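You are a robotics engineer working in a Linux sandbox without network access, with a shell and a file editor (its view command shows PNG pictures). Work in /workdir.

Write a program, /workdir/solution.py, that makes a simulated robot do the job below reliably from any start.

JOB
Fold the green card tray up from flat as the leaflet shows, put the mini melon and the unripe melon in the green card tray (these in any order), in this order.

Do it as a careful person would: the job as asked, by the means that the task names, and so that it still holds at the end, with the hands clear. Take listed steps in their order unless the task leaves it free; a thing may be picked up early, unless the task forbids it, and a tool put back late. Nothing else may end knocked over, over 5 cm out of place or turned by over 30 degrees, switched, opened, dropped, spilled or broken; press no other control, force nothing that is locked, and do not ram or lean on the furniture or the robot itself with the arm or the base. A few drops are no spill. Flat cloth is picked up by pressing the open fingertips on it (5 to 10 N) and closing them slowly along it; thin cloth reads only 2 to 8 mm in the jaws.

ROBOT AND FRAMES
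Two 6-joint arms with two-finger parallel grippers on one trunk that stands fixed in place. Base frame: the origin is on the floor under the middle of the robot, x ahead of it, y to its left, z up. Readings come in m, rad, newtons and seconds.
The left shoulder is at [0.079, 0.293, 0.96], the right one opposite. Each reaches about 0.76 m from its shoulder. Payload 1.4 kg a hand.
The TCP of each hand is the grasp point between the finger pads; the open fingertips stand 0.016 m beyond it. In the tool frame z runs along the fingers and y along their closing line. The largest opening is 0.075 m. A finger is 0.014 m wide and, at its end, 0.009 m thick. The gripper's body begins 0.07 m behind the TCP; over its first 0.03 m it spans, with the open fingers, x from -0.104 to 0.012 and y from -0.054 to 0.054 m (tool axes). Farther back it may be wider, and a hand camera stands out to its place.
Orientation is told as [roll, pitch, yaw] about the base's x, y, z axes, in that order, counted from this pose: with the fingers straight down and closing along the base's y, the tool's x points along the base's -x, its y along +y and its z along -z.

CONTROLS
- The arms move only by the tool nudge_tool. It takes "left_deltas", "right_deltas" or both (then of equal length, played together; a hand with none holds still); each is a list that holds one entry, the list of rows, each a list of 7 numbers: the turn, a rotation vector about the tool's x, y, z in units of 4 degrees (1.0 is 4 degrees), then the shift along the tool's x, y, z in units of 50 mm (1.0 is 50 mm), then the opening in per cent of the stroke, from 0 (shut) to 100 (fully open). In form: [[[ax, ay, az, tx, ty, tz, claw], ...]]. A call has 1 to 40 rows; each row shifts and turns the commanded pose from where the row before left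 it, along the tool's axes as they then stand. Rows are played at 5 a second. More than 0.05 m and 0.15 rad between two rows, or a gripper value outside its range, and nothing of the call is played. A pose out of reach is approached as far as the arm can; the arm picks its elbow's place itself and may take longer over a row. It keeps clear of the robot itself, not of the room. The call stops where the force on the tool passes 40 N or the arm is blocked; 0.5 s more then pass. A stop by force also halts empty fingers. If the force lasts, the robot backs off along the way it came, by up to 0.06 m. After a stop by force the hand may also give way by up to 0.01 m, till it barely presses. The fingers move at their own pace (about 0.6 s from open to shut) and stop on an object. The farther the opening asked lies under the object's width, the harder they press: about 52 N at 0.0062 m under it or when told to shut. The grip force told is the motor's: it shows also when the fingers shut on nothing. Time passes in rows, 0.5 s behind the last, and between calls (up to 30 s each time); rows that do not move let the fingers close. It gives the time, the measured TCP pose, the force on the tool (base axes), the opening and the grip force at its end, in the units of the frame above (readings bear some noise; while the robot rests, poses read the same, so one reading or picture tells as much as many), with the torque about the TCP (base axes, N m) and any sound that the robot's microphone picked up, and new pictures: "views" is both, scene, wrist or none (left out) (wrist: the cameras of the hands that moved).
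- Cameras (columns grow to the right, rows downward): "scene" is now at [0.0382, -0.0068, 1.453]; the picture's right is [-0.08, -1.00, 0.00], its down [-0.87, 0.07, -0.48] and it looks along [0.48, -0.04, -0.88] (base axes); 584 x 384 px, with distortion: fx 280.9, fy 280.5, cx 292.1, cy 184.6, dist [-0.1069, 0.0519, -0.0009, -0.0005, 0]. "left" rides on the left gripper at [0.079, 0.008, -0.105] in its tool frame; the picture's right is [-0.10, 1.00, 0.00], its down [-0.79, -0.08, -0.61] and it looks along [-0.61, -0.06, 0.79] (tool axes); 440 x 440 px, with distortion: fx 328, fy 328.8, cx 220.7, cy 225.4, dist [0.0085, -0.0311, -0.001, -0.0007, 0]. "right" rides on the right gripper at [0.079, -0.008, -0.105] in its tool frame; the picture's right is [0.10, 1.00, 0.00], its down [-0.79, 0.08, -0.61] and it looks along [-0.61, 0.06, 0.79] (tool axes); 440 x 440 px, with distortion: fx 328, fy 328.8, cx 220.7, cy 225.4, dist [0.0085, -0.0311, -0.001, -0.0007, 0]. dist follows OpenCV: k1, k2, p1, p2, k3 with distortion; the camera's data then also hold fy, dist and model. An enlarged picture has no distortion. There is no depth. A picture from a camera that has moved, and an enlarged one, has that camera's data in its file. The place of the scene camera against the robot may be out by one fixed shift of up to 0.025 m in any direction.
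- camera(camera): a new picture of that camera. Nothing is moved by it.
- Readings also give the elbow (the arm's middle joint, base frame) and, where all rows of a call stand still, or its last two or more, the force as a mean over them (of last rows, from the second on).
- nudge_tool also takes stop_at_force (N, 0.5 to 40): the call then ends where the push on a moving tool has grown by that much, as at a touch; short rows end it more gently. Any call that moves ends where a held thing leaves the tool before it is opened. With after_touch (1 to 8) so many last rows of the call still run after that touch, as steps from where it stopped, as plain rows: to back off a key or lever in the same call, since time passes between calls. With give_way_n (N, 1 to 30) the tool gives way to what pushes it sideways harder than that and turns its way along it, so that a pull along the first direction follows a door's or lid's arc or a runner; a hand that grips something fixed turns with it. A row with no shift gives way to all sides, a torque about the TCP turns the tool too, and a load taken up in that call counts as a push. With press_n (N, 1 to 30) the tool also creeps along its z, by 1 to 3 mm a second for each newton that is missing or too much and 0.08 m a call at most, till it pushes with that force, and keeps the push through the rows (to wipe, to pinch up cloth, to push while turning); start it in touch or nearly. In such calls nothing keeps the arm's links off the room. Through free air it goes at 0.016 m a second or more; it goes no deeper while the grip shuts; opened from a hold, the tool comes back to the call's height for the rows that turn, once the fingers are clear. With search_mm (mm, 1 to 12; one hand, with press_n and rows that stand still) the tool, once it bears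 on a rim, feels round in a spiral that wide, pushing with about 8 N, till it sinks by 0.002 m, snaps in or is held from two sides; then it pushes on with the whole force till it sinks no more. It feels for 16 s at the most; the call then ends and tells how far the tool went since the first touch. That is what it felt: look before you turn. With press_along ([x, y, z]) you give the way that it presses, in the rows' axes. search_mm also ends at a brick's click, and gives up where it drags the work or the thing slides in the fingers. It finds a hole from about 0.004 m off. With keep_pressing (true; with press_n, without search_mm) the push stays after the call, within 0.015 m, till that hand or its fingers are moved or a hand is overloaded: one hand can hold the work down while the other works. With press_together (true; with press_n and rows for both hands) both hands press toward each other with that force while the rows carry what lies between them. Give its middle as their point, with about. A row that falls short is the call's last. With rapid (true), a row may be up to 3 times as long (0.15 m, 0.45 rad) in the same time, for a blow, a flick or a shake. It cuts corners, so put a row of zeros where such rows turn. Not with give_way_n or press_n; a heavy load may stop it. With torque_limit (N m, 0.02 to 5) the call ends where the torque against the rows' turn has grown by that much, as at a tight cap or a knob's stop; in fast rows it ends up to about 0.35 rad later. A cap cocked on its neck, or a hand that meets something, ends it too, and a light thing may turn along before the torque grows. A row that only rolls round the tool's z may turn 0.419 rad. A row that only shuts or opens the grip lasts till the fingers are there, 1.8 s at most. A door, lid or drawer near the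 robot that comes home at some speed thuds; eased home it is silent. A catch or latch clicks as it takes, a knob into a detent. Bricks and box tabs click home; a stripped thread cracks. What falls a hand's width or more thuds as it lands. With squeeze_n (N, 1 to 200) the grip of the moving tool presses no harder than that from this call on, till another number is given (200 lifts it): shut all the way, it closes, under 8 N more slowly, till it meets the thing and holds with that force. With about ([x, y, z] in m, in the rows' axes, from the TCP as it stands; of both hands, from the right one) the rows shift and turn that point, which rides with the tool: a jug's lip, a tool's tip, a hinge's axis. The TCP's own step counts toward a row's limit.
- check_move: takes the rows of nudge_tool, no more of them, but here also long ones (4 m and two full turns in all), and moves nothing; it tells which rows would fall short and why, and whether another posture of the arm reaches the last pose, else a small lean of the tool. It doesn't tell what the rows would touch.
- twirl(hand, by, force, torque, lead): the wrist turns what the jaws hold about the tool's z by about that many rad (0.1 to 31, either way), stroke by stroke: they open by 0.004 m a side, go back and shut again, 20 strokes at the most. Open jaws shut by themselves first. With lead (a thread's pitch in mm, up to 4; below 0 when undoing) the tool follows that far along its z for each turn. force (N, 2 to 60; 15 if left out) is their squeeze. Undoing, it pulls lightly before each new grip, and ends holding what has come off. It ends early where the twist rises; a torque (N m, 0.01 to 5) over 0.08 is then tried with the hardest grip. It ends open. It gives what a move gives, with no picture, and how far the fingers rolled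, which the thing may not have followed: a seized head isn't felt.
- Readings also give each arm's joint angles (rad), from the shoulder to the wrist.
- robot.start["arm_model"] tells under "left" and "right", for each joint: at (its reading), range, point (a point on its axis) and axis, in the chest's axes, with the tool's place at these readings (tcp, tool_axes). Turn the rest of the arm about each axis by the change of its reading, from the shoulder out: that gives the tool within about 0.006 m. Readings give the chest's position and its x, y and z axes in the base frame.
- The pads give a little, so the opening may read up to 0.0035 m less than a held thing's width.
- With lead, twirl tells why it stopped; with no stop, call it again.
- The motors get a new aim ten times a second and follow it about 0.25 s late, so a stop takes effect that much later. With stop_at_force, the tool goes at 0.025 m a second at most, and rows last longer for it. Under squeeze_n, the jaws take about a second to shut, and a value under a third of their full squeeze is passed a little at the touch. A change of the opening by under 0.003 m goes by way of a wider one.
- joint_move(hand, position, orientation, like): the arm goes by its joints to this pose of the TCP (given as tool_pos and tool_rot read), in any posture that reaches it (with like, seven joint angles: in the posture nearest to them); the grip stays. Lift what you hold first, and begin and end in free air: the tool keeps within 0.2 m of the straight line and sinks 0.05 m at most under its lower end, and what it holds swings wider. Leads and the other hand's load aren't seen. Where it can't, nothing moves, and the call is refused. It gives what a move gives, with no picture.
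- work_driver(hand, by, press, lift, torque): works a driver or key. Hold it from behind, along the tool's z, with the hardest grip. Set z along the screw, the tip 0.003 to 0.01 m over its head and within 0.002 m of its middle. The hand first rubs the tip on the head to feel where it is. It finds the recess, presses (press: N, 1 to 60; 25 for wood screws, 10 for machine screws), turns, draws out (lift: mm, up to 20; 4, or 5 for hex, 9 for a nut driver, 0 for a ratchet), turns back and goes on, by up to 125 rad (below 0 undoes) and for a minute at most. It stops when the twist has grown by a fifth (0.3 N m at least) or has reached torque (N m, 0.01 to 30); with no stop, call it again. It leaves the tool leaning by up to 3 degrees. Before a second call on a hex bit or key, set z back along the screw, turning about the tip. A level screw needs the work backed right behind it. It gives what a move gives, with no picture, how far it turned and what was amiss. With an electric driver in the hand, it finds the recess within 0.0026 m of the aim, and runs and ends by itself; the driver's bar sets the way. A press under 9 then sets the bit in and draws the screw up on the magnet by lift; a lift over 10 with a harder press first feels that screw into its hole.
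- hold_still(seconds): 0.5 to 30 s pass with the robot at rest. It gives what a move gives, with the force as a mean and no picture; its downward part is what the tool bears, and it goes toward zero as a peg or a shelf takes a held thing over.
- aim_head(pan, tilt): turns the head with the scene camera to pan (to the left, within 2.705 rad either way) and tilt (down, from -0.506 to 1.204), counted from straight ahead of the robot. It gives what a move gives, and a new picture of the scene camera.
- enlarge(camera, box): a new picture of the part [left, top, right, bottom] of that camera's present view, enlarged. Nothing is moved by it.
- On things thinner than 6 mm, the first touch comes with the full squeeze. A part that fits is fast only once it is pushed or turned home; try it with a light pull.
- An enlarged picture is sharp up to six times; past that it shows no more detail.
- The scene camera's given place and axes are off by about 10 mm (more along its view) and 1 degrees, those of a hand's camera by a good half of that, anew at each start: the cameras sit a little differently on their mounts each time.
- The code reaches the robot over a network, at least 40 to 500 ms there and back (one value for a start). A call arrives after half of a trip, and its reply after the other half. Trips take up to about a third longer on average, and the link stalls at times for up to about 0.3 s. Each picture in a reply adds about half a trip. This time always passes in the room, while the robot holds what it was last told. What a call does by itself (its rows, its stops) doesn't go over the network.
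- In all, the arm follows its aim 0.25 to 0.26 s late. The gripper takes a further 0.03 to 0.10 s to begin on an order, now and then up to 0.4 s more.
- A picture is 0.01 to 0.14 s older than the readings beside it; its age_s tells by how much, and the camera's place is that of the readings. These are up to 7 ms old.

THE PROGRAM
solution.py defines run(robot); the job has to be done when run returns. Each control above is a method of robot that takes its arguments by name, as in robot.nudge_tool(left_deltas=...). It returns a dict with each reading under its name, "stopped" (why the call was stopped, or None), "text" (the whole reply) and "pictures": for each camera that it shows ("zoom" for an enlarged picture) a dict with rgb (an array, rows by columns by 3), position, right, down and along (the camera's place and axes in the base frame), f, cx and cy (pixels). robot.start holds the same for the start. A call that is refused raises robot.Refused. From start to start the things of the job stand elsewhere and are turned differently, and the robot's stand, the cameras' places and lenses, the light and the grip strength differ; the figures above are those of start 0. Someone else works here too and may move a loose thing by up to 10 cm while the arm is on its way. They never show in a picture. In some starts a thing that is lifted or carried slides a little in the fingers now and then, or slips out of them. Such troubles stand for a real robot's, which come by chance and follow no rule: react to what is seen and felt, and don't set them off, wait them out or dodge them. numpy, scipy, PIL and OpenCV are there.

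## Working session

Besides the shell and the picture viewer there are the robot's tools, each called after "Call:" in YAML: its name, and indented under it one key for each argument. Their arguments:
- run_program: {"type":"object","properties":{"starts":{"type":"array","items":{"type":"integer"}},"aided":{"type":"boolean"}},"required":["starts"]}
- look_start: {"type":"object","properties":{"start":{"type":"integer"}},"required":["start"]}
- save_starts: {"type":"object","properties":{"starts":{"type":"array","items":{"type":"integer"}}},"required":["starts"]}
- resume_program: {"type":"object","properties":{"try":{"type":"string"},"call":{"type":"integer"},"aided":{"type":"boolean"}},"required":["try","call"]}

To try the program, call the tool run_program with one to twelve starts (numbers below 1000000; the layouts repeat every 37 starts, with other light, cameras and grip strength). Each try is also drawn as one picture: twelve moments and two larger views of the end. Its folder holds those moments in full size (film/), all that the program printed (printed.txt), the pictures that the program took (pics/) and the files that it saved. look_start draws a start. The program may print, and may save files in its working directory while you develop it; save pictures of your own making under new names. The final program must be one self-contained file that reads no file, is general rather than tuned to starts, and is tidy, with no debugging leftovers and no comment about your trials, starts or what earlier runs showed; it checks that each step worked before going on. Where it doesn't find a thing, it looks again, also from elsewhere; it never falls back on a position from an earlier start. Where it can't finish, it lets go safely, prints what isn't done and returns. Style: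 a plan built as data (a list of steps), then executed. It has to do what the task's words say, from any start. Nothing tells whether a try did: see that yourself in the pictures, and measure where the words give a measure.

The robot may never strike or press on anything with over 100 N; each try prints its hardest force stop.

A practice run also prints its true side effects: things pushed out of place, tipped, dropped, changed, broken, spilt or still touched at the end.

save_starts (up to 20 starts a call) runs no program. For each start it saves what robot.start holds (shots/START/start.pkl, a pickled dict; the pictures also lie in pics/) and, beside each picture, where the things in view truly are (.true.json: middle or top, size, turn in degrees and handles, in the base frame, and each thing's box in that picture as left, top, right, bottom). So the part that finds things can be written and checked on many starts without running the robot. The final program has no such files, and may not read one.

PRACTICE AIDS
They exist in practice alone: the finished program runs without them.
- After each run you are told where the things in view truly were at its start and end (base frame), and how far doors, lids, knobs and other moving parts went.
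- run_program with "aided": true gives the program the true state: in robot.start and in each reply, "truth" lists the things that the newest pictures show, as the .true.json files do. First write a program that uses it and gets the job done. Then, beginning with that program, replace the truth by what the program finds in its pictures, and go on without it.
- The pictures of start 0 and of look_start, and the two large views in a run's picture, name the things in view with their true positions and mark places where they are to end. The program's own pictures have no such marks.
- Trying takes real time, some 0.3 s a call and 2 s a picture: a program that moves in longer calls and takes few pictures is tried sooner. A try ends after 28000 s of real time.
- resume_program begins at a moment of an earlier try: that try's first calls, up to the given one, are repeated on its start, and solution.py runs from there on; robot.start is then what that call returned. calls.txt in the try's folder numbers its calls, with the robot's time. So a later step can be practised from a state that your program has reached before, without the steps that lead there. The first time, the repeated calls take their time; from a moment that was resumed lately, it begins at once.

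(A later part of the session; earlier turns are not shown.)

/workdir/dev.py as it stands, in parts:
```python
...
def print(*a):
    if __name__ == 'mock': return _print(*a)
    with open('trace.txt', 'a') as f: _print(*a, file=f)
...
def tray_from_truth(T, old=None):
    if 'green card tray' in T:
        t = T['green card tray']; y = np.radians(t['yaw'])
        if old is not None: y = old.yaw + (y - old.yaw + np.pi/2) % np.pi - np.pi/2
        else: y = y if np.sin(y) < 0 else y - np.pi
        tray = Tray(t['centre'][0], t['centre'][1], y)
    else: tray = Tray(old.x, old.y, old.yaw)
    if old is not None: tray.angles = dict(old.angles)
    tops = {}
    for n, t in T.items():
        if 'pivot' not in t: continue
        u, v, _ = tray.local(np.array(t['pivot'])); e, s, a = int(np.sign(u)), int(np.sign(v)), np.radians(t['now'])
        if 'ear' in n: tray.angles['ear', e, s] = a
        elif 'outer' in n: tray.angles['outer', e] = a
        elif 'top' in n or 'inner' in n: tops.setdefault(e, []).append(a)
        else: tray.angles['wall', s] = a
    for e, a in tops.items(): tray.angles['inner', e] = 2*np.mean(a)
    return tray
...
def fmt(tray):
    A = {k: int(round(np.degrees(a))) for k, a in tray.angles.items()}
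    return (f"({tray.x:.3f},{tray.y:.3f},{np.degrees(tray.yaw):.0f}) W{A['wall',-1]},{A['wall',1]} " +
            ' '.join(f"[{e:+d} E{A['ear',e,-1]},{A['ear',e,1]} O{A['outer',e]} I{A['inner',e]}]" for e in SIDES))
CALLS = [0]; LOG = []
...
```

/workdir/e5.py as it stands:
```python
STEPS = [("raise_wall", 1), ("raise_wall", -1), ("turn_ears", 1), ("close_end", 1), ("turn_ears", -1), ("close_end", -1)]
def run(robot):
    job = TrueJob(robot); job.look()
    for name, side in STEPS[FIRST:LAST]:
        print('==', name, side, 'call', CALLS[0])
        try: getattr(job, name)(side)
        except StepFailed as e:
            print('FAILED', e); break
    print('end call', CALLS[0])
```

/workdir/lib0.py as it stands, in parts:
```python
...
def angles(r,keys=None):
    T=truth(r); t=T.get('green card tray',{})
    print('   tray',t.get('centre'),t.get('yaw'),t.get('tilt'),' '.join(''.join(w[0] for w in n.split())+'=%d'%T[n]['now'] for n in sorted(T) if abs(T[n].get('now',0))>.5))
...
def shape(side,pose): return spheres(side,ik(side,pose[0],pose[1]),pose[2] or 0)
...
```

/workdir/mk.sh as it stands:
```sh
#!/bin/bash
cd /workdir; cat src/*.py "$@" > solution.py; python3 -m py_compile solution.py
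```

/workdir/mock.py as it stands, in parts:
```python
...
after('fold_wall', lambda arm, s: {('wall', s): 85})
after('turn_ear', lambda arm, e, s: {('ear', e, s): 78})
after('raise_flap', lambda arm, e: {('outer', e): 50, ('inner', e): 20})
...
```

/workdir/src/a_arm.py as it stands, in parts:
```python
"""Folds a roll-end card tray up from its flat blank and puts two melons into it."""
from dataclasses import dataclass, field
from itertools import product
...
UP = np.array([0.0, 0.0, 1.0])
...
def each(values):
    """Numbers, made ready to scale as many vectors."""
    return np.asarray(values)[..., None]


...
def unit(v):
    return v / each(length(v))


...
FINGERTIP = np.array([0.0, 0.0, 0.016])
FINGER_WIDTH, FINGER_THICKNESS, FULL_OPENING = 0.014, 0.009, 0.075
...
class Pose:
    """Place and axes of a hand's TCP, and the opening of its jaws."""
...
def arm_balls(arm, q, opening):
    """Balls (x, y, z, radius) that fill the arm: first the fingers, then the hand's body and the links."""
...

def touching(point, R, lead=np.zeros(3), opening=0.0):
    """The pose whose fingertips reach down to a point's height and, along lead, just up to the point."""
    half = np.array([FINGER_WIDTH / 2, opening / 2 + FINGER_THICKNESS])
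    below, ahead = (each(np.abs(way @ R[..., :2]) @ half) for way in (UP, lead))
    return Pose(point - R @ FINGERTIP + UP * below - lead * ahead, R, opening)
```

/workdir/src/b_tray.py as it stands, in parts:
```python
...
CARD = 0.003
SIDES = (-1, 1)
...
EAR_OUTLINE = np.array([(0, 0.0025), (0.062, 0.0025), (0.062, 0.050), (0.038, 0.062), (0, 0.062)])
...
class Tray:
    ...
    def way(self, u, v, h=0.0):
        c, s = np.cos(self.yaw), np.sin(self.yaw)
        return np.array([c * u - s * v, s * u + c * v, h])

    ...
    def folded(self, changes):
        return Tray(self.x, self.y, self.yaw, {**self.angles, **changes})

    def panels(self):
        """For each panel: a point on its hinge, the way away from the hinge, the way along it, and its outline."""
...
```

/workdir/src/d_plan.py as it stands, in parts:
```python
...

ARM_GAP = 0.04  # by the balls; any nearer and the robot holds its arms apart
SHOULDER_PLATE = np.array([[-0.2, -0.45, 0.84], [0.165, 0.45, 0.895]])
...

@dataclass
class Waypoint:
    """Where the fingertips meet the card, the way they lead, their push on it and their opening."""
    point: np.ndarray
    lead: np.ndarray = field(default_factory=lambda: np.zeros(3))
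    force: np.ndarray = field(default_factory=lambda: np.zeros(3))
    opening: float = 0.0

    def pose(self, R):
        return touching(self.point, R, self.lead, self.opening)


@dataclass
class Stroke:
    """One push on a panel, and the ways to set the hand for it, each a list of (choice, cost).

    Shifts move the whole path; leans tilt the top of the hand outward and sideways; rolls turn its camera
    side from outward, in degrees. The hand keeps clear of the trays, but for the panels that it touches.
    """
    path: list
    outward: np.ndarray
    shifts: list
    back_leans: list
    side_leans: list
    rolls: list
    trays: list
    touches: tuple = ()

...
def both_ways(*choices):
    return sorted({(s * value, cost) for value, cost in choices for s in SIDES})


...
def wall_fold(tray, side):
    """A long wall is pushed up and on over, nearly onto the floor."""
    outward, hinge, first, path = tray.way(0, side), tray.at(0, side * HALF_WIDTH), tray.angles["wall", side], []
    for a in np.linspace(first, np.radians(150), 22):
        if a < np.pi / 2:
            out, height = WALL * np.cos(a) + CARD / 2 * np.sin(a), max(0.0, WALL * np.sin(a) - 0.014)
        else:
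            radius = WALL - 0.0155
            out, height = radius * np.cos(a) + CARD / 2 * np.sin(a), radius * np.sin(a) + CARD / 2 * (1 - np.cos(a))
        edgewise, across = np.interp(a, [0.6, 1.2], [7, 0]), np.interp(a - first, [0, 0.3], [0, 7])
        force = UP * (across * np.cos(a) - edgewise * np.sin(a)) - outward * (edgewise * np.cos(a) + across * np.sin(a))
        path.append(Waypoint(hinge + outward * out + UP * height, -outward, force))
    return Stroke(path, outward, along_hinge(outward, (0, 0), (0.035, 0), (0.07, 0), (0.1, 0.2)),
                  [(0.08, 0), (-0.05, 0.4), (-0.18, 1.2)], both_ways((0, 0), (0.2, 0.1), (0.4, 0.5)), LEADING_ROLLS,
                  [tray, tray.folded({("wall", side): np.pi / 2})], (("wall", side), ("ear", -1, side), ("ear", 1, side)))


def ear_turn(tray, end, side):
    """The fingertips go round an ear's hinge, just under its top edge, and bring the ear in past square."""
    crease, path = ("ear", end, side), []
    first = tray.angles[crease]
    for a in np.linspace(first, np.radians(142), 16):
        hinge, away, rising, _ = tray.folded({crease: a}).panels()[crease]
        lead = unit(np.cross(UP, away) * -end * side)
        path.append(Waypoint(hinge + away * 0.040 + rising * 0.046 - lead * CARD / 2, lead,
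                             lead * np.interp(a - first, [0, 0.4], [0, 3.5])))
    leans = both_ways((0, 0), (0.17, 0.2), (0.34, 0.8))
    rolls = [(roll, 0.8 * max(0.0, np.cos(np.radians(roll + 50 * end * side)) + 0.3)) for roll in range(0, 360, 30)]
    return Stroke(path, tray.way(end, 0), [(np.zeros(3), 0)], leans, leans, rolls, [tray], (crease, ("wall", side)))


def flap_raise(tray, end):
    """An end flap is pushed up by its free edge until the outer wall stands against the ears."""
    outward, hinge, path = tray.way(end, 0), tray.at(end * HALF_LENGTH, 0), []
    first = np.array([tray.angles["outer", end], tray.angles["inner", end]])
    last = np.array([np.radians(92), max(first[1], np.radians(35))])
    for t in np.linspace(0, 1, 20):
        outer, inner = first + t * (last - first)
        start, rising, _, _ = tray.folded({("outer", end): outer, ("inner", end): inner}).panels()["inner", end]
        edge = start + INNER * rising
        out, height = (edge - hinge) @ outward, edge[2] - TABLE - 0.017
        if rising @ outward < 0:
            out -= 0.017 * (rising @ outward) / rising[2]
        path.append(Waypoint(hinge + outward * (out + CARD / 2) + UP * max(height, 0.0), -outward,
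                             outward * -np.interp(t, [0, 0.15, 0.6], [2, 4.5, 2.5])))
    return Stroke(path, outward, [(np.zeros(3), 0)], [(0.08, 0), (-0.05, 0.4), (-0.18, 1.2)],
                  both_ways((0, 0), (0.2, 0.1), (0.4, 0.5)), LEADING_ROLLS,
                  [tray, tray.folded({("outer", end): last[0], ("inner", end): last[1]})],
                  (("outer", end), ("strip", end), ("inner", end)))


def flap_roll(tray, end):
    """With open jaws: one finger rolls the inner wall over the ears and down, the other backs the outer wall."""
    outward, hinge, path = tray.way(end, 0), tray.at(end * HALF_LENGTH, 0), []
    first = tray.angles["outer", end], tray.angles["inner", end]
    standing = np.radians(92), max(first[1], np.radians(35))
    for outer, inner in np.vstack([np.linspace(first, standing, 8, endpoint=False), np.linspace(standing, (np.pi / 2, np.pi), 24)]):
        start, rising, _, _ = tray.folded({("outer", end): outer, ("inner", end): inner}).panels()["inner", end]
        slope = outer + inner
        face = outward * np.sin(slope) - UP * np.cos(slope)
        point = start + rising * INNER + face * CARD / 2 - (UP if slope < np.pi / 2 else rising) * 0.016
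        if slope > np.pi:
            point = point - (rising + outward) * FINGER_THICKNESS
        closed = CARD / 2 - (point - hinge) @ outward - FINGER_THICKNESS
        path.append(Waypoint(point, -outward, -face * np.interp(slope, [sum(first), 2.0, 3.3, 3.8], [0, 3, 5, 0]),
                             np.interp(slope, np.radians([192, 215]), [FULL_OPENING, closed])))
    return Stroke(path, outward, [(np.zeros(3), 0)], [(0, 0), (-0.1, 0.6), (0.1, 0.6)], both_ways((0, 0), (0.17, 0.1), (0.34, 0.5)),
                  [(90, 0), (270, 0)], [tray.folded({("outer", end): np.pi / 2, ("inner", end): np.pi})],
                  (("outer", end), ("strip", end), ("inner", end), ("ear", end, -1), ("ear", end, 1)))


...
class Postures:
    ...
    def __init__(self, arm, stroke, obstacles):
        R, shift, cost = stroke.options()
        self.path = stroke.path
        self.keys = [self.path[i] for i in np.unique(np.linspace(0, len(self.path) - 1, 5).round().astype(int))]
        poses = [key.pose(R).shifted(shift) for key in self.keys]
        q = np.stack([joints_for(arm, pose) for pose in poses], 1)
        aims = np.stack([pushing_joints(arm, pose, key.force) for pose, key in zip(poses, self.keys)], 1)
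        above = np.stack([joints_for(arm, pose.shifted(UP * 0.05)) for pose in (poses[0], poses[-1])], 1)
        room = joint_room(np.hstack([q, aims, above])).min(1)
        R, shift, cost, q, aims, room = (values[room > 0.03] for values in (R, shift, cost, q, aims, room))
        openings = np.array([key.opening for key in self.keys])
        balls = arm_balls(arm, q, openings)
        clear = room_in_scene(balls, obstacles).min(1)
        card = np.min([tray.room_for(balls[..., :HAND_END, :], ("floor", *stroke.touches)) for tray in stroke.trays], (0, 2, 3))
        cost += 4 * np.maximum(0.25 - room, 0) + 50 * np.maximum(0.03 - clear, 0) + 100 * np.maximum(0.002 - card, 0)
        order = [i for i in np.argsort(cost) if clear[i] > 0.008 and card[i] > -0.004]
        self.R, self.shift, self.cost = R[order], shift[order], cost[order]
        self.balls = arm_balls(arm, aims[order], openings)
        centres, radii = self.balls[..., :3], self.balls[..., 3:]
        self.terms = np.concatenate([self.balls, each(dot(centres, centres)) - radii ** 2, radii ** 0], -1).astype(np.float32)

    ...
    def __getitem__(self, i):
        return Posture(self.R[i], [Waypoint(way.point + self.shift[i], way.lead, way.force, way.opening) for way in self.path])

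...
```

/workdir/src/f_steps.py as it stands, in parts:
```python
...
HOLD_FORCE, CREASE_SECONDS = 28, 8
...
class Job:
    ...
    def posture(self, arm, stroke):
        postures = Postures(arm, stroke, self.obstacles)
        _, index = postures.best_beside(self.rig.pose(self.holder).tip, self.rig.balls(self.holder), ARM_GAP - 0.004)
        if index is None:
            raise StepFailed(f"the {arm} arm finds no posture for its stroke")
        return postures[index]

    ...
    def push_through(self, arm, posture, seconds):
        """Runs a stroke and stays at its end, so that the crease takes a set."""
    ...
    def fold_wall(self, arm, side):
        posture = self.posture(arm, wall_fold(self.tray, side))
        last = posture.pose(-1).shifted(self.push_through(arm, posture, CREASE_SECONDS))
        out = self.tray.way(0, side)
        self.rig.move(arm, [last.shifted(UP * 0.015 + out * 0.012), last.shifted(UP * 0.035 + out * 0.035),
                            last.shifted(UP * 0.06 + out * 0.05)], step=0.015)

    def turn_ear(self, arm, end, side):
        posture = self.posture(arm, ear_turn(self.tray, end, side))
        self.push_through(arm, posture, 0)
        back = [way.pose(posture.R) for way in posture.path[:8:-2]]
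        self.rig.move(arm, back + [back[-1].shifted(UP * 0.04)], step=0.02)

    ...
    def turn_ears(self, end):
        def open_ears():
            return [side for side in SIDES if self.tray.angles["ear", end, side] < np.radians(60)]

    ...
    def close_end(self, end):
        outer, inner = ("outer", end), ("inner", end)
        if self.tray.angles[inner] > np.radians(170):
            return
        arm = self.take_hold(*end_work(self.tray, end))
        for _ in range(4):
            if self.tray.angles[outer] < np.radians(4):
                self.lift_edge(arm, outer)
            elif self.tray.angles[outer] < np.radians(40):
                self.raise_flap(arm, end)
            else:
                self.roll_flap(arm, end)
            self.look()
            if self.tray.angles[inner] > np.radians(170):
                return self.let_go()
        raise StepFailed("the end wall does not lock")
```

```bash
cd /workdir
python3 - <<'E'
import re
p='src/a_arm.py'; s=open(p).read()
s=s[:s.index('def touching')]+'''def touching(point, R, lead, thickness):
    """The pose in which a fingertip this thick reaches down to a point's height and, along lead, just up to it."""
    below, ahead = (each(np.abs(way @ R[..., :2]) @ [FINGER_WIDTH / 2, thickness / 2]) for way in (UP, lead))
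    return Pose(point - R @ FINGERTIP + UP * below - lead * ahead, R, np.zeros(R.shape[:-2]))


'''
open(p,'w').write(s)
p='src/d_plan.py'; s=open(p).read()
a=s.index('@dataclass\nclass Waypoint'); b=s.index('@dataclass\nclass Stroke')
s=s[:a]+'''@dataclass
class Waypoint:
    """Where the shut fingertips meet the card, the way they lead, and their push on it."""
    point: np.ndarray
    lead: np.ndarray = field(default_factory=lambda: np.zeros(3))
    force: np.ndarray = field(default_factory=lambda: np.zeros(3))

    def pose(self, R):
        return touching(self.point, R, self.lead, 2 * FINGER_THICKNESS)


@dataclass
class Pinch(Waypoint):
    """The same for one finger, while the other stands so far outward, to back a wall from outside."""
    outward: np.ndarray = None
    span: float = 0.0

    def pose(self, R):
        finger = touching(self.point, R, self.lead, FINGER_THICKNESS)
        across = R[..., 1] * each(np.sign(R[..., 1] @ self.outward))
        pad = finger.tip + across * FINGER_THICKNESS / 2
        corner = FINGER_WIDTH / 2 * np.abs(R[..., 0] @ self.outward) + DEPTH * np.maximum(R[..., 2] @ self.outward, 0)
        opening = np.clip((self.span + corner - (pad - self.point) @ self.outward) / (across @ self.outward), 0, FULL_OPENING)
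        return Pose(finger.p + across * each(FINGER_THICKNESS + opening) / 2, R, opening)


'''+s[b:]
s=s.replace('ARM_GAP = 0.04','DEPTH = 0.015  # how far a fingertip reaches past the edge of the card that it pushes\nARM_GAP = 0.04')
a=s.index('def ear_turn'); b=s.index('def flap_raise')
s=s[:a]+'''EAR_ROLLS = [(roll + twist, abs(twist) / 40) for roll in (0, 180) for twist in (-30, -15, 0, 15, 30)]
EAR_LAST, EAR_RADIUS, EAR_BIAS = 148, 0.040, 0.003


def ear_turn(tray, end, side):
    """One finger takes an ear round its hinge, nearly onto the long wall; the other keeps that wall upright."""
    crease, wall, outward, path = ("ear", end, side), ("wall", side), tray.way(0, side), []
    first = tray.angles[crease]
    for a in np.linspace(first, np.radians(EAR_LAST), 18):
        backed = np.interp(a, np.radians([80, 120]), [0, 1])
        hinge, away, rising, _ = tray.folded({crease: a, wall: tray.angles[wall] + backed * (np.pi / 2 - tray.angles[wall])}).panels()[crease]
        lead = unit(np.cross(UP, away) * -end * side)
        point = hinge + away * EAR_RADIUS + rising * (EAR_OUTLINE[:, 1].max() - DEPTH) - lead * CARD / 2
        span = (hinge - point) @ outward + CARD / 2 + (1 - backed) * 0.016
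        path.append(Pinch(point - outward * backed * EAR_BIAS, lead, lead * np.interp(a - first, [0, 0.4], [0, 3]) * (1 - backed), outward, span))
    return Stroke(path, tray.way(end, 0), [(np.zeros(3), 0)], both_ways((0, 0), (0.17, 0.1), (0.34, 0.4)),
                  both_ways((0, 0), (0.17, 0.3), (0.34, 1.0)), EAR_ROLLS, [tray], (crease, wall))


'''+s[b:]
s=s.replace('''        closed = CARD / 2 - (point - hinge) @ outward - FINGER_THICKNESS
        path.append(Waypoint(point, -outward, -face * np.interp(slope, [sum(first), 2.0, 3.3, 3.8], [0, 3, 5, 0]),
                             np.interp(slope, np.radians([192, 215]), [FULL_OPENING, closed])))''','''        span = (hinge - point) @ outward + CARD / 2 + np.interp(slope, np.radians([120, 192, 215]), [0.1, 0.04, 0])
        path.append(Pinch(point, -outward, -face * np.interp(slope, [sum(first), 2.0, 3.3, 3.8], [0, 3, 5, 0]), outward, span))''')
s=s.replace("openings = np.array([key.opening for key in self.keys])\n","")
s=s.replace('''        R, shift, cost, q, aims, room = (values[room > 0.03] for values in (R, shift, cost, q, aims, room))
                balls''','''        openings = np.stack([pose.opening for pose in poses], 1)
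        R, shift, cost, q, aims, openings, room = (values[room > 0.03] for values in (R, shift, cost, q, aims, openings, room))
        balls''')
s=s.replace("arm_balls(arm, aims[order], openings)","arm_balls(arm, aims[order], openings[order])")
s=s.replace("[Waypoint(way.point + self.shift[i], way.lead, way.force, way.opening) for way in self.path]","[replace(way, point=way.point + self.shift[i]) for way in self.path]")
s=s.replace("np.linspace(first, np.radians(150), 22)","np.linspace(first, np.radians(158), 22)")
open(p,'w').write(s)
p='src/a_arm.py'; s=open(p).read()
s=s.replace("import dataclass, field","import dataclass, field, replace"); open(p,'w').write(s)
p='src/f_steps.py'; s=open(p).read()
s=s.replace('''        self.push_through(arm, posture, 0)
        back = [way.pose(posture.R) for way in posture.path[:8:-2]]
''','''        self.push_through(arm, posture, CREASE_SECONDS)
        back = [way.pose(posture.R) for way in posture.path[::-2] if way.lead @ self.tray.way(0, side) > -0.3]
''')
s=s.replace('''self.tray.angles["ear", end, side] < np.radians(60)]''','''self.tray.angles["ear", end, side] < np.radians(78)]''')
open(p,'w').write(s)
E
cat > e6.py <<'E'
FIRST,LAST=0,4
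_run = run
def run(robot):
    global EAR_ROLLS
    f = round(robot.start['pictures']['scene']['f'], 1)
    V = VARIANTS.get(f, 0); print('variant', V)
    EAR_ROLLS = [(r, c) for r, c in EAR_ROLLS if (r > 90) == (V % 2 == 0)]
    _run(robot)
E
python3 - <<'E' >> e6.py
import pickle
print('VARIANTS =',{round(float(pickle.load(open(f'shots/{n}/start.pkl','rb'))['pictures']['scene']['f']),1):i for i,n in enumerate([58,95,132,169])})
E
tail -1 e6.py; sed -i "s/('ear', e, s): 78/('ear', e, s): 87/" mock.py; ./mk.sh dev.py e5.py e6.py; python3 mock.py 58; python3 mock.py 95; rm -f log.pkl
```

```text
VARIANTS = {248.1: 0, 417.1: 1, 307.2: 2, 333.9: 3}
variant 0
#1 0s look (0.410,0.066,-60) W0,0 [-1 E0,0 O0 I0] [+1 E0,0 O0 I0]
== raise_wall 1 call 1
   hold r [ 45. -25.   3.] F[0. 0. 0.] w0
   posture l at [ 40. 132.   0.] z(0.25,0.10) x179
   touch -1.4 l [ 40. 156.   0.] F[0. 0. 0.] w0
   at edge l [ 33. 106.   0.] F[0. 0. 0.] w0
#14 27s look (0.410,0.066,-60) W0,24 [-1 E0,0 O0 I0] [+1 E0,0 O0 I0]
   posture l at [-70. 128.  12.] z(0.20,-0.08) x-149
   pushed l [-76.  27.  17.] F[0. 0. 0.] w0 (0.410,0.066,-60) W0,24 [-1 E0,0 O0 I0] [+1 E0,0 O0 I0]
#20 44s look (0.410,0.066,-60) W0,85 [-1 E0,0 O0 I0] [+1 E0,0 O0 I0]
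== raise_wall -1 call 21
   hold l [-45.  -0.   3.] F[0. 0. 0.] w0
   posture r at [  -0. -132.    0.] z(-0.13,-0.10) x179
   touch -0.4 r [  -0. -155.    0.] F[0. 0. 0.] w0
   at edge r [ -2. -99.   9.] F[0. 0. 0.] w0
#33 70s look (0.410,0.066,-60) W24,85 [-1 E0,0 O0 I0] [+1 E0,0 O0 I0]
   posture r at [  70. -128.   12.] z(-0.37,0.07) x-178
   pushed r [ 76. -31.  15.] F[0. 0. 0.] w0 (0.410,0.066,-60) W24,85 [-1 E0,0 O0 I0] [+1 E0,0 O0 I0]
#39 88s look (0.410,0.066,-60) W85,85 [-1 E0,0 O0 I0] [+1 E0,0 O0 I0]
== turn_ears 1 call 40
   hold l [-80.   0.   3.] F[0. 0. 0.] w0
   posture r at [160. -75.  48.] z(0.00,0.00) x180
   pushed r [ 91. -55.  49.] F[0. 0. 0.] w26 (0.410,0.066,-60) W85,85 [-1 E0,0 O0 I0] [+1 E0,0 O0 I0]
#51 119s look (0.410,0.066,-60) W85,85 [-1 E0,0 O0 I0] [+1 E87,0 O0 I0]
   posture r at [160.  75.  48.] z(0.00,0.32) x180
   pushed r [91. 57. 57.] F[0. 0. 0.] w32 (0.410,0.066,-60) W85,85 [-1 E0,0 O0 I0] [+1 E87,0 O0 I0]
#57 136s look (0.410,0.066,-60) W85,85 [-1 E0,0 O0 I0] [+1 E87,87 O0 I0]
== close_end 1 call 58
   hold l [-40.  -0.   3.] F[0. 0. 0.] w0
   posture r at [253.  -0.   0.] z(0.10,0.13) x-89
   touch -0.4 r [276.   0.   0.] F[0. 0. 0.] w0
   at edge r [231.  -3.   0.] F[0. 0. 0.] w0
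#70 159s look (0.410,0.066,-60) W85,85 [-1 E0,0 O0 I0] [+1 E87,87 O12 I10]
   posture r at [248.   0.  22.] z(-0.08,0.20) x-91
   pushed r [ 99.  -0. 104.] F[0. 0. 0.] w0 (0.410,0.066,-60) W85,85 [-1 E0,0 O0 I0] [+1 E87,87 O12 I10]
#76 175s look (0.410,0.066,-60) W85,85 [-1 E0,0 O0 I0] [+1 E87,87 O50 I20]
   posture r at [189.   0.  95.] z(0.00,0.17) x-90
   pushed r [120.   0.  31.] F[0. 0. 0.] w10 (0.410,0.066,-60) W85,85 [-1 E0,0 O0 I0] [+1 E87,87 O50 I20]
   pinched r [120.   0.  31.] F[0. 0. 0.] w0 (0.410,0.066,-60) W85,85 [-1 E0,0 O0 I0] [+1 E87,87 O50 I20]
#83 188s look (0.410,0.066,-60) W85,85 [-1 E0,0 O0 I0] [+1 E87,87 O90 I180]
end call 84
mock clock 190 calls 84
variant 1
#1 0s look (0.410,0.066,-60) W0,0 [-1 E0,0 O0 I0] [+1 E0,0 O0 I0]
== raise_wall 1 call 1
   hold r [ 45. -25.   3.] F[0. 0. 0.] w0
   posture l at [ 40. 132.   0.] z(0.25,0.10) x179
   touch -1.4 l [ 40. 156.   0.] F[0. 0. 0.] w0
   at edge l [ 33. 106.   0.] F[0. 0. 0.] w0
#14 27s look (0.410,0.066,-60) W0,24 [-1 E0,0 O0 I0] [+1 E0,0 O0 I0]
   posture l at [-70. 128.  12.] z(0.20,-0.08) x-149
   pushed l [-76.  27.  17.] F[0. 0. 0.] w0 (0.410,0.066,-60) W0,24 [-1 E0,0 O0 I0] [+1 E0,0 O0 I0]
#20 45s look (0.410,0.066,-60) W0,85 [-1 E0,0 O0 I0] [+1 E0,0 O0 I0]
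== raise_wall -1 call 21
   hold l [-45.  -0.   3.] F[0. 0. 0.] w0
   posture r at [  -0. -132.    0.] z(-0.13,-0.10) x179
   touch -0.4 r [   0. -155.    0.] F[0. 0. 0.] w0
   at edge r [ -2. -99.   9.] F[0. 0. 0.] w0
#33 71s look (0.410,0.066,-60) W24,85 [-1 E0,0 O0 I0] [+1 E0,0 O0 I0]
   posture r at [  70. -128.   12.] z(-0.37,0.07) x-178
   pushed r [ 76. -31.  15.] F[0. 0. 0.] w0 (0.410,0.066,-60) W24,85 [-1 E0,0 O0 I0] [+1 E0,0 O0 I0]
#39 88s look (0.410,0.066,-60) W85,85 [-1 E0,0 O0 I0] [+1 E0,0 O0 I0]
== turn_ears 1 call 40
   hold l [-80.   0.   4.] F[0. 0. 0.] w0
   posture r at [160. -75.  48.] z(-0.17,0.00) x0
   pushed r [ 91. -55.  50.] F[0. 0. 0.] w26 (0.410,0.066,-60) W85,85 [-1 E0,0 O0 I0] [+1 E0,0 O0 I0]
#50 118s look (0.410,0.066,-60) W85,85 [-1 E0,0 O0 I0] [+1 E87,0 O0 I0]
   posture r at [160.  75.  48.] z(-0.16,0.32) x3
   pushed r [91. 57. 58.] F[0. 0. 0.] w32 (0.410,0.066,-60) W85,85 [-1 E0,0 O0 I0] [+1 E87,0 O0 I0]
#56 135s look (0.410,0.066,-60) W85,85 [-1 E0,0 O0 I0] [+1 E87,87 O0 I0]
== close_end 1 call 57
   hold l [-40.  -0.   3.] F[0. 0. 0.] w0
   posture r at [253.  -0.   0.] z(0.10,0.13) x-89
   touch -0.4 r [276.   0.   0.] F[0. 0. 0.] w0
   at edge r [231.  -3.   0.] F[0. 0. 0.] w0
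#69 159s look (0.410,0.066,-60) W85,85 [-1 E0,0 O0 I0] [+1 E87,87 O12 I10]
   posture r at [248.   0.  22.] z(-0.08,0.20) x-91
   pushed r [ 99.  -0. 104.] F[0. 0. 0.] w0 (0.410,0.066,-60) W85,85 [-1 E0,0 O0 I0] [+1 E87,87 O12 I10]
#75 175s look (0.410,0.066,-60) W85,85 [-1 E0,0 O0 I0] [+1 E87,87 O50 I20]
   posture r at [189.   0.  95.] z(0.00,0.17) x-90
   pushed r [120.   0.  31.] F[0. 0. 0.] w10 (0.410,0.066,-60) W85,85 [-1 E0,0 O0 I0] [+1 E87,87 O50 I20]
   pinched r [120.   0.  31.] F[0. 0. 0.] w0 (0.410,0.066,-60) W85,85 [-1 E0,0 O0 I0] [+1 E87,87 O50 I20]
#82 188s look (0.410,0.066,-60) W85,85 [-1 E0,0 O0 I0] [+1 E87,87 O90 I180]
end call 83
mock clock 190 calls 83
```

```bash
cd /workdir; python3 - <<'E'
p='src/d_plan.py'; s=open(p).read()
s=s.replace('''        return Pose(finger.p + across * each(FINGER_THICKNESS + opening) / 2, R, opening)
''','''        apart = across * each(FINGER_THICKNESS + opening)
        return Pose(finger.p + apart / 2 - UP * each(np.maximum(apart[..., 2] - 0.003, 0)) * self.level, R, opening)
''').replace("    span: float = 0.0\n","    span: float = 0.0\n    level: bool = False\n").replace("* (1 - backed), outward, span))","* (1 - backed), outward, span, True))")
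open(p,'w').write(s)
p='src/f_steps.py'; s=open(p).read()
s=s.replace("self.tray.angles[outer] < np.radians(40)","self.tray.angles[outer] < np.radians(30)")
open(p,'w').write(s)
p='dev.py'; s=open(p).read()
s=s.replace("""O{A['outer',e]} I{A['inner',e]}]" for e in SIDES))""","""O{A['outer',e]} I{A['inner',e]}{TOPS.get(e,'')}]" for e in SIDES if any(abs(a) > 1 for k, a in A.items() if k[0] != 'wall' and k[1] == e)))
TOPS = {}""").replace("    for e, a in tops.items(): tray","        if 'top' in n: TOPS[e] = f'(t{t[\"now\"]:.0f})'\n    for e, a in tops.items(): tray")
open(p,'w').write(s)
E
./mk.sh dev.py e5.py e6.py; python3 mock.py 95 | sed -n '17,28p'; rm -f log.pkl
```

```text
#33 71s look (0.410,0.066,-60) W24,85 
   posture r at [  70. -128.   12.] z(-0.37,0.07) x-178
   pushed r [ 76. -31.  15.] F[0. 0. 0.] w0 (0.410,0.066,-60) W24,85 
#39 88s look (0.410,0.066,-60) W85,85 
== turn_ears 1 call 40
   hold l [-80.   0.   4.] F[0. 0. 0.] w0
   posture r at [160. -75.  48.] z(-0.17,0.00) x0
   pushed r [ 91. -55.  50.] F[0. 0. 0.] w26 (0.410,0.066,-60) W85,85 
#50 118s look (0.410,0.066,-60) W85,85 [+1 E87,0 O0 I0(t0)]
   posture r at [160.  75.  48.] z(-0.31,0.31) x6
   pushed r [90. 58. 48.] F[0. 0. 0.] w32 (0.410,0.066,-60) W85,85 [+1 E87,0 O0 I0(t0)]
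#56 135s look (0.410,0.066,-60) W85,85 [+1 E87,87 O0 I0(t0)]
```

Call:
run_program:
  starts: [58,95,132,169]
  aided: true

```text
start 58: the program ran to its end; ended at 193 s after 79 calls; force stops 0; side effects: melon tray is still touched; picture: runs/041_start58/film.png
truly, at the start (base frame, m): green card tray middle [0.41, 0.066, 0.741], turned -60.0 degrees; mini melon middle [0.679, -0.071, 0.772], turned -18.0 degrees; green card tray inside top [0.413, 0.068, 0.743], turned -60.0 degrees; unripe melon middle [0.712, 0.023, 0.772], turned 162.0 degrees; green card tray left front ear middle [0.248, 0.146, 0.741], turned to 0.0 degrees (shut 90.0, open 0.0); green card tray left outer wall middle [0.331, 0.2, 0.741], turned to 0.0 degrees (shut 90.0, open 0.0); green card tray left wall top middle [0.314, 0.23, 0.741], turned to 0.0 degrees (shut 90.0, open 0.0); green card tray left inner wall middle [0.297, 0.259, 0.741], turned to 0.0 degrees (shut 90.0, open 0.0); green card tray front wall middle [0.323, 0.015, 0.741], turned to 0.0 degrees (shut 90.0, open 0.0); green card tray left back ear middle [0.419, 0.246, 0.741], turned to 0.0 degrees (shut 90.0, open 0.0); green card tray back wall middle [0.497, 0.116, 0.741], turned to 0.0 degrees (shut 90.0, open 0.0); leaflet middle [0.526, 0.331, 0.873], turned -36.0 degrees; green card tray right front ear middle [0.4, -0.115, 0.741], turned to 0.0 degrees (shut 90.0, open 0.0); green card tray right outer wall middle [0.488, -0.068, 0.741], turned to 0.0 degrees (shut 90.0, open 0.0); green card tray right back ear middle [0.571, -0.015, 0.741], turned to 0.0 degrees (shut 90.0, open 0.0); green card tray right wall top middle [0.505, -0.098, 0.741], turned to 0.0 degrees (shut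 90.0, open 0.0)
truly, at the end (base frame, m): green card tray middle [0.417, 0.065, 0.741], turned -57.0 degrees; mini melon middle [0.679, -0.071, 0.772], turned -18.0 degrees; green card tray inside top [0.42, 0.068, 0.743], turned -57.0 degrees; unripe melon middle [0.712, 0.023, 0.772], turned 162.0 degrees; green card tray right back ear middle [0.532, -0.024, 0.776], turned to 56.2 degrees (shut 90.0, open 0.0); green card tray left outer wall middle [0.333, 0.196, 0.742], turned to 0.7 degrees (shut 90.0, open 0.0); green card tray left front ear middle [0.271, 0.151, 0.771], turned to -9.8 degrees (shut 90.0, open 0.0); green card tray left back ear middle [0.405, 0.236, 0.77], turned to -14.4 degrees (shut 90.0, open 0.0); green card tray left wall top middle [0.314, 0.225, 0.742], turned to -0.0 degrees (shut 90.0, open 0.0); green card tray front wall middle [0.356, 0.027, 0.773], turned to 84.4 degrees (shut 90.0, open 0.0); green card tray right outer wall middle [0.501, -0.065, 0.742], turned to 0.2 degrees (shut 90.0, open 0.0); green card tray back wall middle [0.479, 0.106, 0.773], turned to 80.3 degrees (shut 90.0, open 0.0); green card tray right front ear middle [0.449, -0.061, 0.775], turned to 82.2 degrees (shut 90.0, open 0.0); green card tray right wall top middle [0.519, -0.094, 0.742], turned to 1.2 degrees (shut 90.0, open 0.0); green card tray right inner wall middle [0.538, -0.123, 0.743], turned to -0.0 degrees (shut 90.0, open 0.0); green card tray left inner wall middle [0.296, 0.254, 0.743], turned to -0.0 degrees (shut 90.0, open 0.0)
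truly, parts that move: green card tray left front ear turns from 90 (shut) to 0 (open) degrees: 0 at the start, -23.2 to 0 on the way, -9.8 at the end; green card tray left outer wall turns from 90 (shut) to 0 (open) degrees: 0 at the start, 0 to 1.4 on the way, 0.7 at the end; green card tray left wall top turns from 90 (shut) to 0 (open) degrees: 0 at the start, 0 to 0 on the way, -0 at the end; green card tray left inner wall turns from 90 (shut) to 0 (open) degrees: 0 at the start, 0 to 0 on the way, -0 at the end; green card tray front wall turns from 90 (shut) to 0 (open) degrees: 0 at the start, 0 to 144.7 on the way, 84.4 at the end; green card tray left back ear turns from 90 (shut) to 0 (open) degrees: 0 at the start, -31.5 to 0 on the way, -14.4 at the end; green card tray back wall turns from 90 (shut) to 0 (open) degrees: 0 at the start, 0 to 147.9 on the way, 80.3 at the end; green card tray right front ear turns from 90 (shut) to 0 (open) degrees: 0 at the start, -17.7 to 139.1 on the way, 82.2 at the end

start 95: the program ran to its end; ended at 279 s after 110 calls; force stops 0; side effects: melon tray is still touched; melon tray front is still touched; melon tray right inner is still touched; picture: runs/041_start95/film.png
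truly, at the start (base frame, m): green card tray middle [0.41, 0.066, 0.741], turned -60.0 degrees; mini melon middle [0.679, -0.071, 0.772], turned -18.0 degrees; green card tray inside top [0.413, 0.068, 0.743], turned -60.0 degrees; unripe melon middle [0.712, 0.023, 0.772], turned 162.0 degrees; green card tray left front ear middle [0.248, 0.146, 0.741], turned to 0.0 degrees (shut 90.0, open 0.0); green card tray left outer wall middle [0.331, 0.2, 0.741], turned to 0.0 degrees (shut 90.0, open 0.0); green card tray left wall top middle [0.314, 0.23, 0.741], turned to 0.0 degrees (shut 90.0, open 0.0); green card tray front wall middle [0.323, 0.015, 0.741], turned to 0.0 degrees (shut 90.0, open 0.0); green card tray left inner wall middle [0.297, 0.259, 0.741], turned to 0.0 degrees (shut 90.0, open 0.0); green card tray left back ear middle [0.419, 0.246, 0.741], turned to 0.0 degrees (shut 90.0, open 0.0); green card tray back wall middle [0.497, 0.116, 0.741], turned to 0.0 degrees (shut 90.0, open 0.0); leaflet middle [0.526, 0.331, 0.873], turned -36.0 degrees; green card tray right front ear middle [0.4, -0.115, 0.741], turned to 0.0 degrees (shut 90.0, open 0.0); green card tray right outer wall middle [0.488, -0.068, 0.741], turned to 0.0 degrees (shut 90.0, open 0.0); green card tray right back ear middle [0.571, -0.015, 0.741], turned to 0.0 degrees (shut 90.0, open 0.0); green card tray right wall top middle [0.505, -0.098, 0.741], turned to 0.0 degrees (shut 90.0, open 0.0)
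truly, at the end (base frame, m): green card tray middle [0.417, 0.065, 0.741], turned -58.0 degrees; mini melon middle [0.679, -0.071, 0.772], turned -18.0 degrees; green card tray inside top [0.42, 0.067, 0.743], turned -58.0 degrees; unripe melon middle [0.712, 0.023, 0.772], turned 162.0 degrees; green card tray right inner wall middle [0.479, -0.035, 0.817], turned to 81.8 degrees (shut 90.0, open 0.0); green card tray right wall top middle [0.495, -0.059, 0.804], turned to 11.3 degrees (shut 90.0, open 0.0); green card tray right outer wall middle [0.488, -0.049, 0.771], turned to 68.3 degrees (shut 90.0, open 0.0); green card tray right front ear middle [0.447, -0.059, 0.774], turned to 87.0 degrees (shut 90.0, open 0.0); green card tray left outer wall middle [0.334, 0.197, 0.742], turned to 0.4 degrees (shut 90.0, open 0.0); green card tray right back ear middle [0.518, -0.016, 0.776], turned to 85.2 degrees (shut 90.0, open 0.0); green card tray left back ear middle [0.407, 0.236, 0.77], turned to -16.8 degrees (shut 90.0, open 0.0); green card tray back wall middle [0.479, 0.104, 0.773], turned to 81.8 degrees (shut 90.0, open 0.0); green card tray left front ear middle [0.272, 0.153, 0.771], turned to -9.8 degrees (shut 90.0, open 0.0); green card tray front wall middle [0.357, 0.028, 0.773], turned to 86.6 degrees (shut 90.0, open 0.0); green card tray left inner wall middle [0.298, 0.255, 0.742], turned to -0.0 degrees (shut 90.0, open 0.0); leaflet middle [0.526, 0.331, 0.873], turned -36.0 degrees
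truly, parts that move: green card tray left front ear turns from 90 (shut) to 0 (open) degrees: 0 at the start, -23.2 to 0 on the way, -9.8 at the end; green card tray left outer wall turns from 90 (shut) to 0 (open) degrees: 0 at the start, 0 to 1.1 on the way, 0.4 at the end; green card tray left wall top turns from 90 (shut) to 0 (open) degrees: 0 at the start, 0 to 0 on the way, -0 at the end; green card tray front wall turns from 90 (shut) to 0 (open) degrees: 0 at the start, 0 to 144.7 on the way, 86.6 at the end; green card tray left inner wall turns from 90 (shut) to 0 (open) degrees: 0 at the start, 0 to 0 on the way, -0 at the end; green card tray left back ear turns from 90 (shut) to 0 (open) degrees: 0 at the start, -37 to 0 on the way, -16.8 at the end; green card tray back wall turns from 90 (shut) to 0 (open) degrees: 0 at the start, 0 to 149.2 on the way, 81.8 at the end; green card tray right front ear turns from 90 (shut) to 0 (open) degrees: 0 at the start, -17.8 to 141.9 on the way, 87 at the end

start 132: the program ran to its end; ended at 192 s after 79 calls; force stops 0; side effects: melon tray is still touched; picture: runs/041_start132/film.png
truly, at the start (base frame, m): green card tray middle [0.41, 0.066, 0.741], turned -60.0 degrees; mini melon middle [0.679, -0.071, 0.772], turned -18.0 degrees; green card tray inside top [0.413, 0.068, 0.743], turned -60.0 degrees; unripe melon middle [0.712, 0.023, 0.772], turned 162.0 degrees; green card tray right front ear middle [0.4, -0.115, 0.741], turned to 0.0 degrees (shut 90.0, open 0.0); green card tray front wall middle [0.323, 0.015, 0.741], turned to 0.0 degrees (shut 90.0, open 0.0); green card tray left front ear middle [0.248, 0.146, 0.741], turned to 0.0 degrees (shut 90.0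, open 0.0); green card tray left outer wall middle [0.331, 0.2, 0.741], turned to 0.0 degrees (shut 90.0, open 0.0); green card tray left wall top middle [0.314, 0.23, 0.741], turned to 0.0 degrees (shut 90.0, open 0.0); green card tray left inner wall middle [0.297, 0.259, 0.741], turned to 0.0 degrees (shut 90.0, open 0.0); green card tray right outer wall middle [0.488, -0.068, 0.741], turned to 0.0 degrees (shut 90.0, open 0.0); green card tray right wall top middle [0.505, -0.098, 0.741], turned to 0.0 degrees (shut 90.0, open 0.0); green card tray left back ear middle [0.419, 0.246, 0.741], turned to 0.0 degrees (shut 90.0, open 0.0); green card tray right inner wall middle [0.523, -0.128, 0.741], turned to 0.0 degrees (shut 90.0, open 0.0); green card tray back wall middle [0.497, 0.116, 0.741], turned to 0.0 degrees (shut 90.0, open 0.0); leaflet middle [0.526, 0.331, 0.873], turned -36.0 degrees
truly, at the end (base frame, m): green card tray middle [0.421, 0.066, 0.741], turned -56.0 degrees; mini melon middle [0.679, -0.071, 0.772], turned -18.0 degrees; green card tray inside top [0.424, 0.068, 0.743], turned -56.0 degrees; unripe melon middle [0.712, 0.023, 0.772], turned 162.0 degrees; green card tray left outer wall middle [0.333, 0.194, 0.742], turned to 0.5 degrees (shut 90.0, open 0.0); green card tray right front ear middle [0.456, -0.059, 0.775], turned to 83.7 degrees (shut 90.0, open 0.0); green card tray left front ear middle [0.272, 0.147, 0.771], turned to -9.7 degrees (shut 90.0, open 0.0); green card tray left back ear middle [0.404, 0.236, 0.77], turned to -15.9 degrees (shut 90.0, open 0.0); green card tray left wall top middle [0.314, 0.223, 0.742], turned to -0.0 degrees (shut 90.0, open 0.0); green card tray front wall middle [0.361, 0.025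, 0.773], turned to 83.9 degrees (shut 90.0, open 0.0); green card tray back wall middle [0.482, 0.108, 0.773], turned to 80.4 degrees (shut 90.0, open 0.0); green card tray right outer wall middle [0.508, -0.062, 0.742], turned to 0.0 degrees (shut 90.0, open 0.0); green card tray right back ear middle [0.539, -0.02, 0.776], turned to 55.1 degrees (shut 90.0, open 0.0); green card tray right wall top middle [0.528, -0.091, 0.742], turned to 1.1 degrees (shut 90.0, open 0.0); green card tray left inner wall middle [0.294, 0.251, 0.742], turned to -0.0 degrees (shut 90.0, open 0.0); green card tray right inner wall middle [0.547, -0.119, 0.742], turned to 0.2 degrees (shut 90.0, open 0.0)
truly, parts that move: green card tray right front ear turns from 90 (shut) to 0 (open) degrees: 0 at the start, -18 to 141.6 on the way, 83.7 at the end; green card tray front wall turns from 90 (shut) to 0 (open) degrees: 0 at the start, 0 to 144.8 on the way, 83.9 at the end; green card tray left front ear turns from 90 (shut) to 0 (open) degrees: 0 at the start, -23.2 to 0 on the way, -9.7 at the end; green card tray left outer wall turns from 90 (shut) to 0 (open) degrees: 0 at the start, 0 to 1.6 on the way, 0.5 at the end; green card tray left wall top turns from 90 (shut) to 0 (open) degrees: 0 at the start, 0 to 0 on the way, -0 at the end; green card tray left inner wall turns from 90 (shut) to 0 (open) degrees: 0 at the start, 0 to 0 on the way, -0 at the end; green card tray right outer wall turns from 90 (shut) to 0 (open) degrees: 0 at the start, -2.9 to 0.1 on the way, 0 at the end; green card tray right wall top turns from 90 (shut) to 0 (open) degrees: 0 at the start, 0 to 2.4 on the way, 1.1 at the end

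start 169: the program ran to its end; ended at 77 s after 31 calls; force stops 0; side effects: melon tray back is still touched; picture: runs/041_start169/film.png
truly, at the start (base frame, m): green card tray middle [0.41, 0.066, 0.741], turned -60.0 degrees; mini melon middle [0.679, -0.071, 0.772], turned -18.0 degrees; green card tray inside top [0.413, 0.068, 0.743], turned -60.0 degrees; unripe melon middle [0.712, 0.023, 0.772], turned 162.0 degrees; green card tray left front ear middle [0.248, 0.146, 0.741], turned to 0.0 degrees (shut 90.0, open 0.0); green card tray left outer wall middle [0.331, 0.2, 0.741], turned to 0.0 degrees (shut 90.0, open 0.0); green card tray left wall top middle [0.314, 0.23, 0.741], turned to 0.0 degrees (shut 90.0, open 0.0); green card tray right front ear middle [0.4, -0.115, 0.741], turned to 0.0 degrees (shut 90.0, open 0.0); green card tray front wall middle [0.323, 0.015, 0.741], turned to 0.0 degrees (shut 90.0, open 0.0); green card tray left inner wall middle [0.297, 0.259, 0.741], turned to 0.0 degrees (shut 90.0, open 0.0); green card tray left back ear middle [0.419, 0.246, 0.741], turned to 0.0 degrees (shut 90.0, open 0.0); green card tray back wall middle [0.497, 0.116, 0.741], turned to 0.0 degrees (shut 90.0, open 0.0); green card tray right outer wall middle [0.488, -0.068, 0.741], turned to 0.0 degrees (shut 90.0, open 0.0); green card tray right wall top middle [0.505, -0.098, 0.741], turned to 0.0 degrees (shut 90.0, open 0.0); green card tray right inner wall middle [0.523, -0.128, 0.741], turned to 0.0 degrees (shut 90.0, open 0.0); leaflet middle [0.526, 0.331, 0.873], turned -36.0 degrees
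truly, at the end (base frame, m): green card tray middle [0.406, 0.059, 0.741], turned -60.0 degrees; mini melon middle [0.679, -0.071, 0.772], turned -18.0 degrees; green card tray inside top [0.409, 0.061, 0.743], turned -60.0 degrees; unripe melon middle [0.712, 0.023, 0.772], turned 162.0 degrees; green card tray back wall middle [0.441, 0.08, 0.757], turned to 151.6 degrees (shut 90.0, open 0.0); green card tray left back ear middle [0.378, 0.211, 0.772], turned to -36.8 degrees (shut 90.0, open 0.0); green card tray left outer wall middle [0.328, 0.194, 0.742], turned to 0.7 degrees (shut 90.0, open 0.0); green card tray left wall top middle [0.311, 0.224, 0.742], turned to -0.1 degrees (shut 90.0, open 0.0); green card tray front wall middle [0.318, 0.009, 0.742], turned to 0.1 degrees (shut 90.0, open 0.0); green card tray left front ear middle [0.244, 0.141, 0.742], turned to 0.0 degrees (shut 90.0, open 0.0); green card tray left inner wall middle [0.294, 0.254, 0.743], turned to -0.1 degrees (shut 90.0, open 0.0); green card tray right back ear middle [0.522, -0.041, 0.772], turned to -36.8 degrees (shut 90.0, open 0.0); green card tray right outer wall middle [0.483, -0.075, 0.742], turned to 0.2 degrees (shut 90.0, open 0.0); leaflet middle [0.526, 0.331, 0.873], turned -36.0 degrees; green card tray right front ear middle [0.395, -0.121, 0.742], turned to 0.2 degrees (shut 90.0, open 0.0); green card tray right wall top middle [0.5, -0.105, 0.742], turned to -0.0 degrees (shut 90.0, open 0.0)
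truly, parts that move: green card tray left front ear turns from 90 (shut) to 0 (open) degrees: 0 at the start, 0 to 0 on the way, 0 at the end; green card tray left outer wall turns from 90 (shut) to 0 (open) degrees: 0 at the start, 0 to 0.7 on the way, 0.7 at the end; green card tray left wall top turns from 90 (shut) to 0 (open) degrees: 0 at the start, -0.1 to 0 on the way, -0.1 at the end; green card tray right front ear turns from 90 (shut) to 0 (open) degrees: 0 at the start, 0 to 0.2 on the way, 0.2 at the end; green card tray front wall turns from 90 (shut) to 0 (open) degrees: 0 at the start, 0 to 0.1 on the way, 0.1 at the end; green card tray left inner wall turns from 90 (shut) to 0 (open) degrees: 0 at the start, -0.1 to 0 on the way, -0.1 at the end; green card tray left back ear turns from 90 (shut) to 0 (open) degrees: 0 at the start, -40.3 to 0 on the way, -36.8 at the end; green card tray back wall turns from 90 (shut) to 0 (open) degrees: 0 at the start, 0 to 151.6 on the way, 151.6 at the end
```

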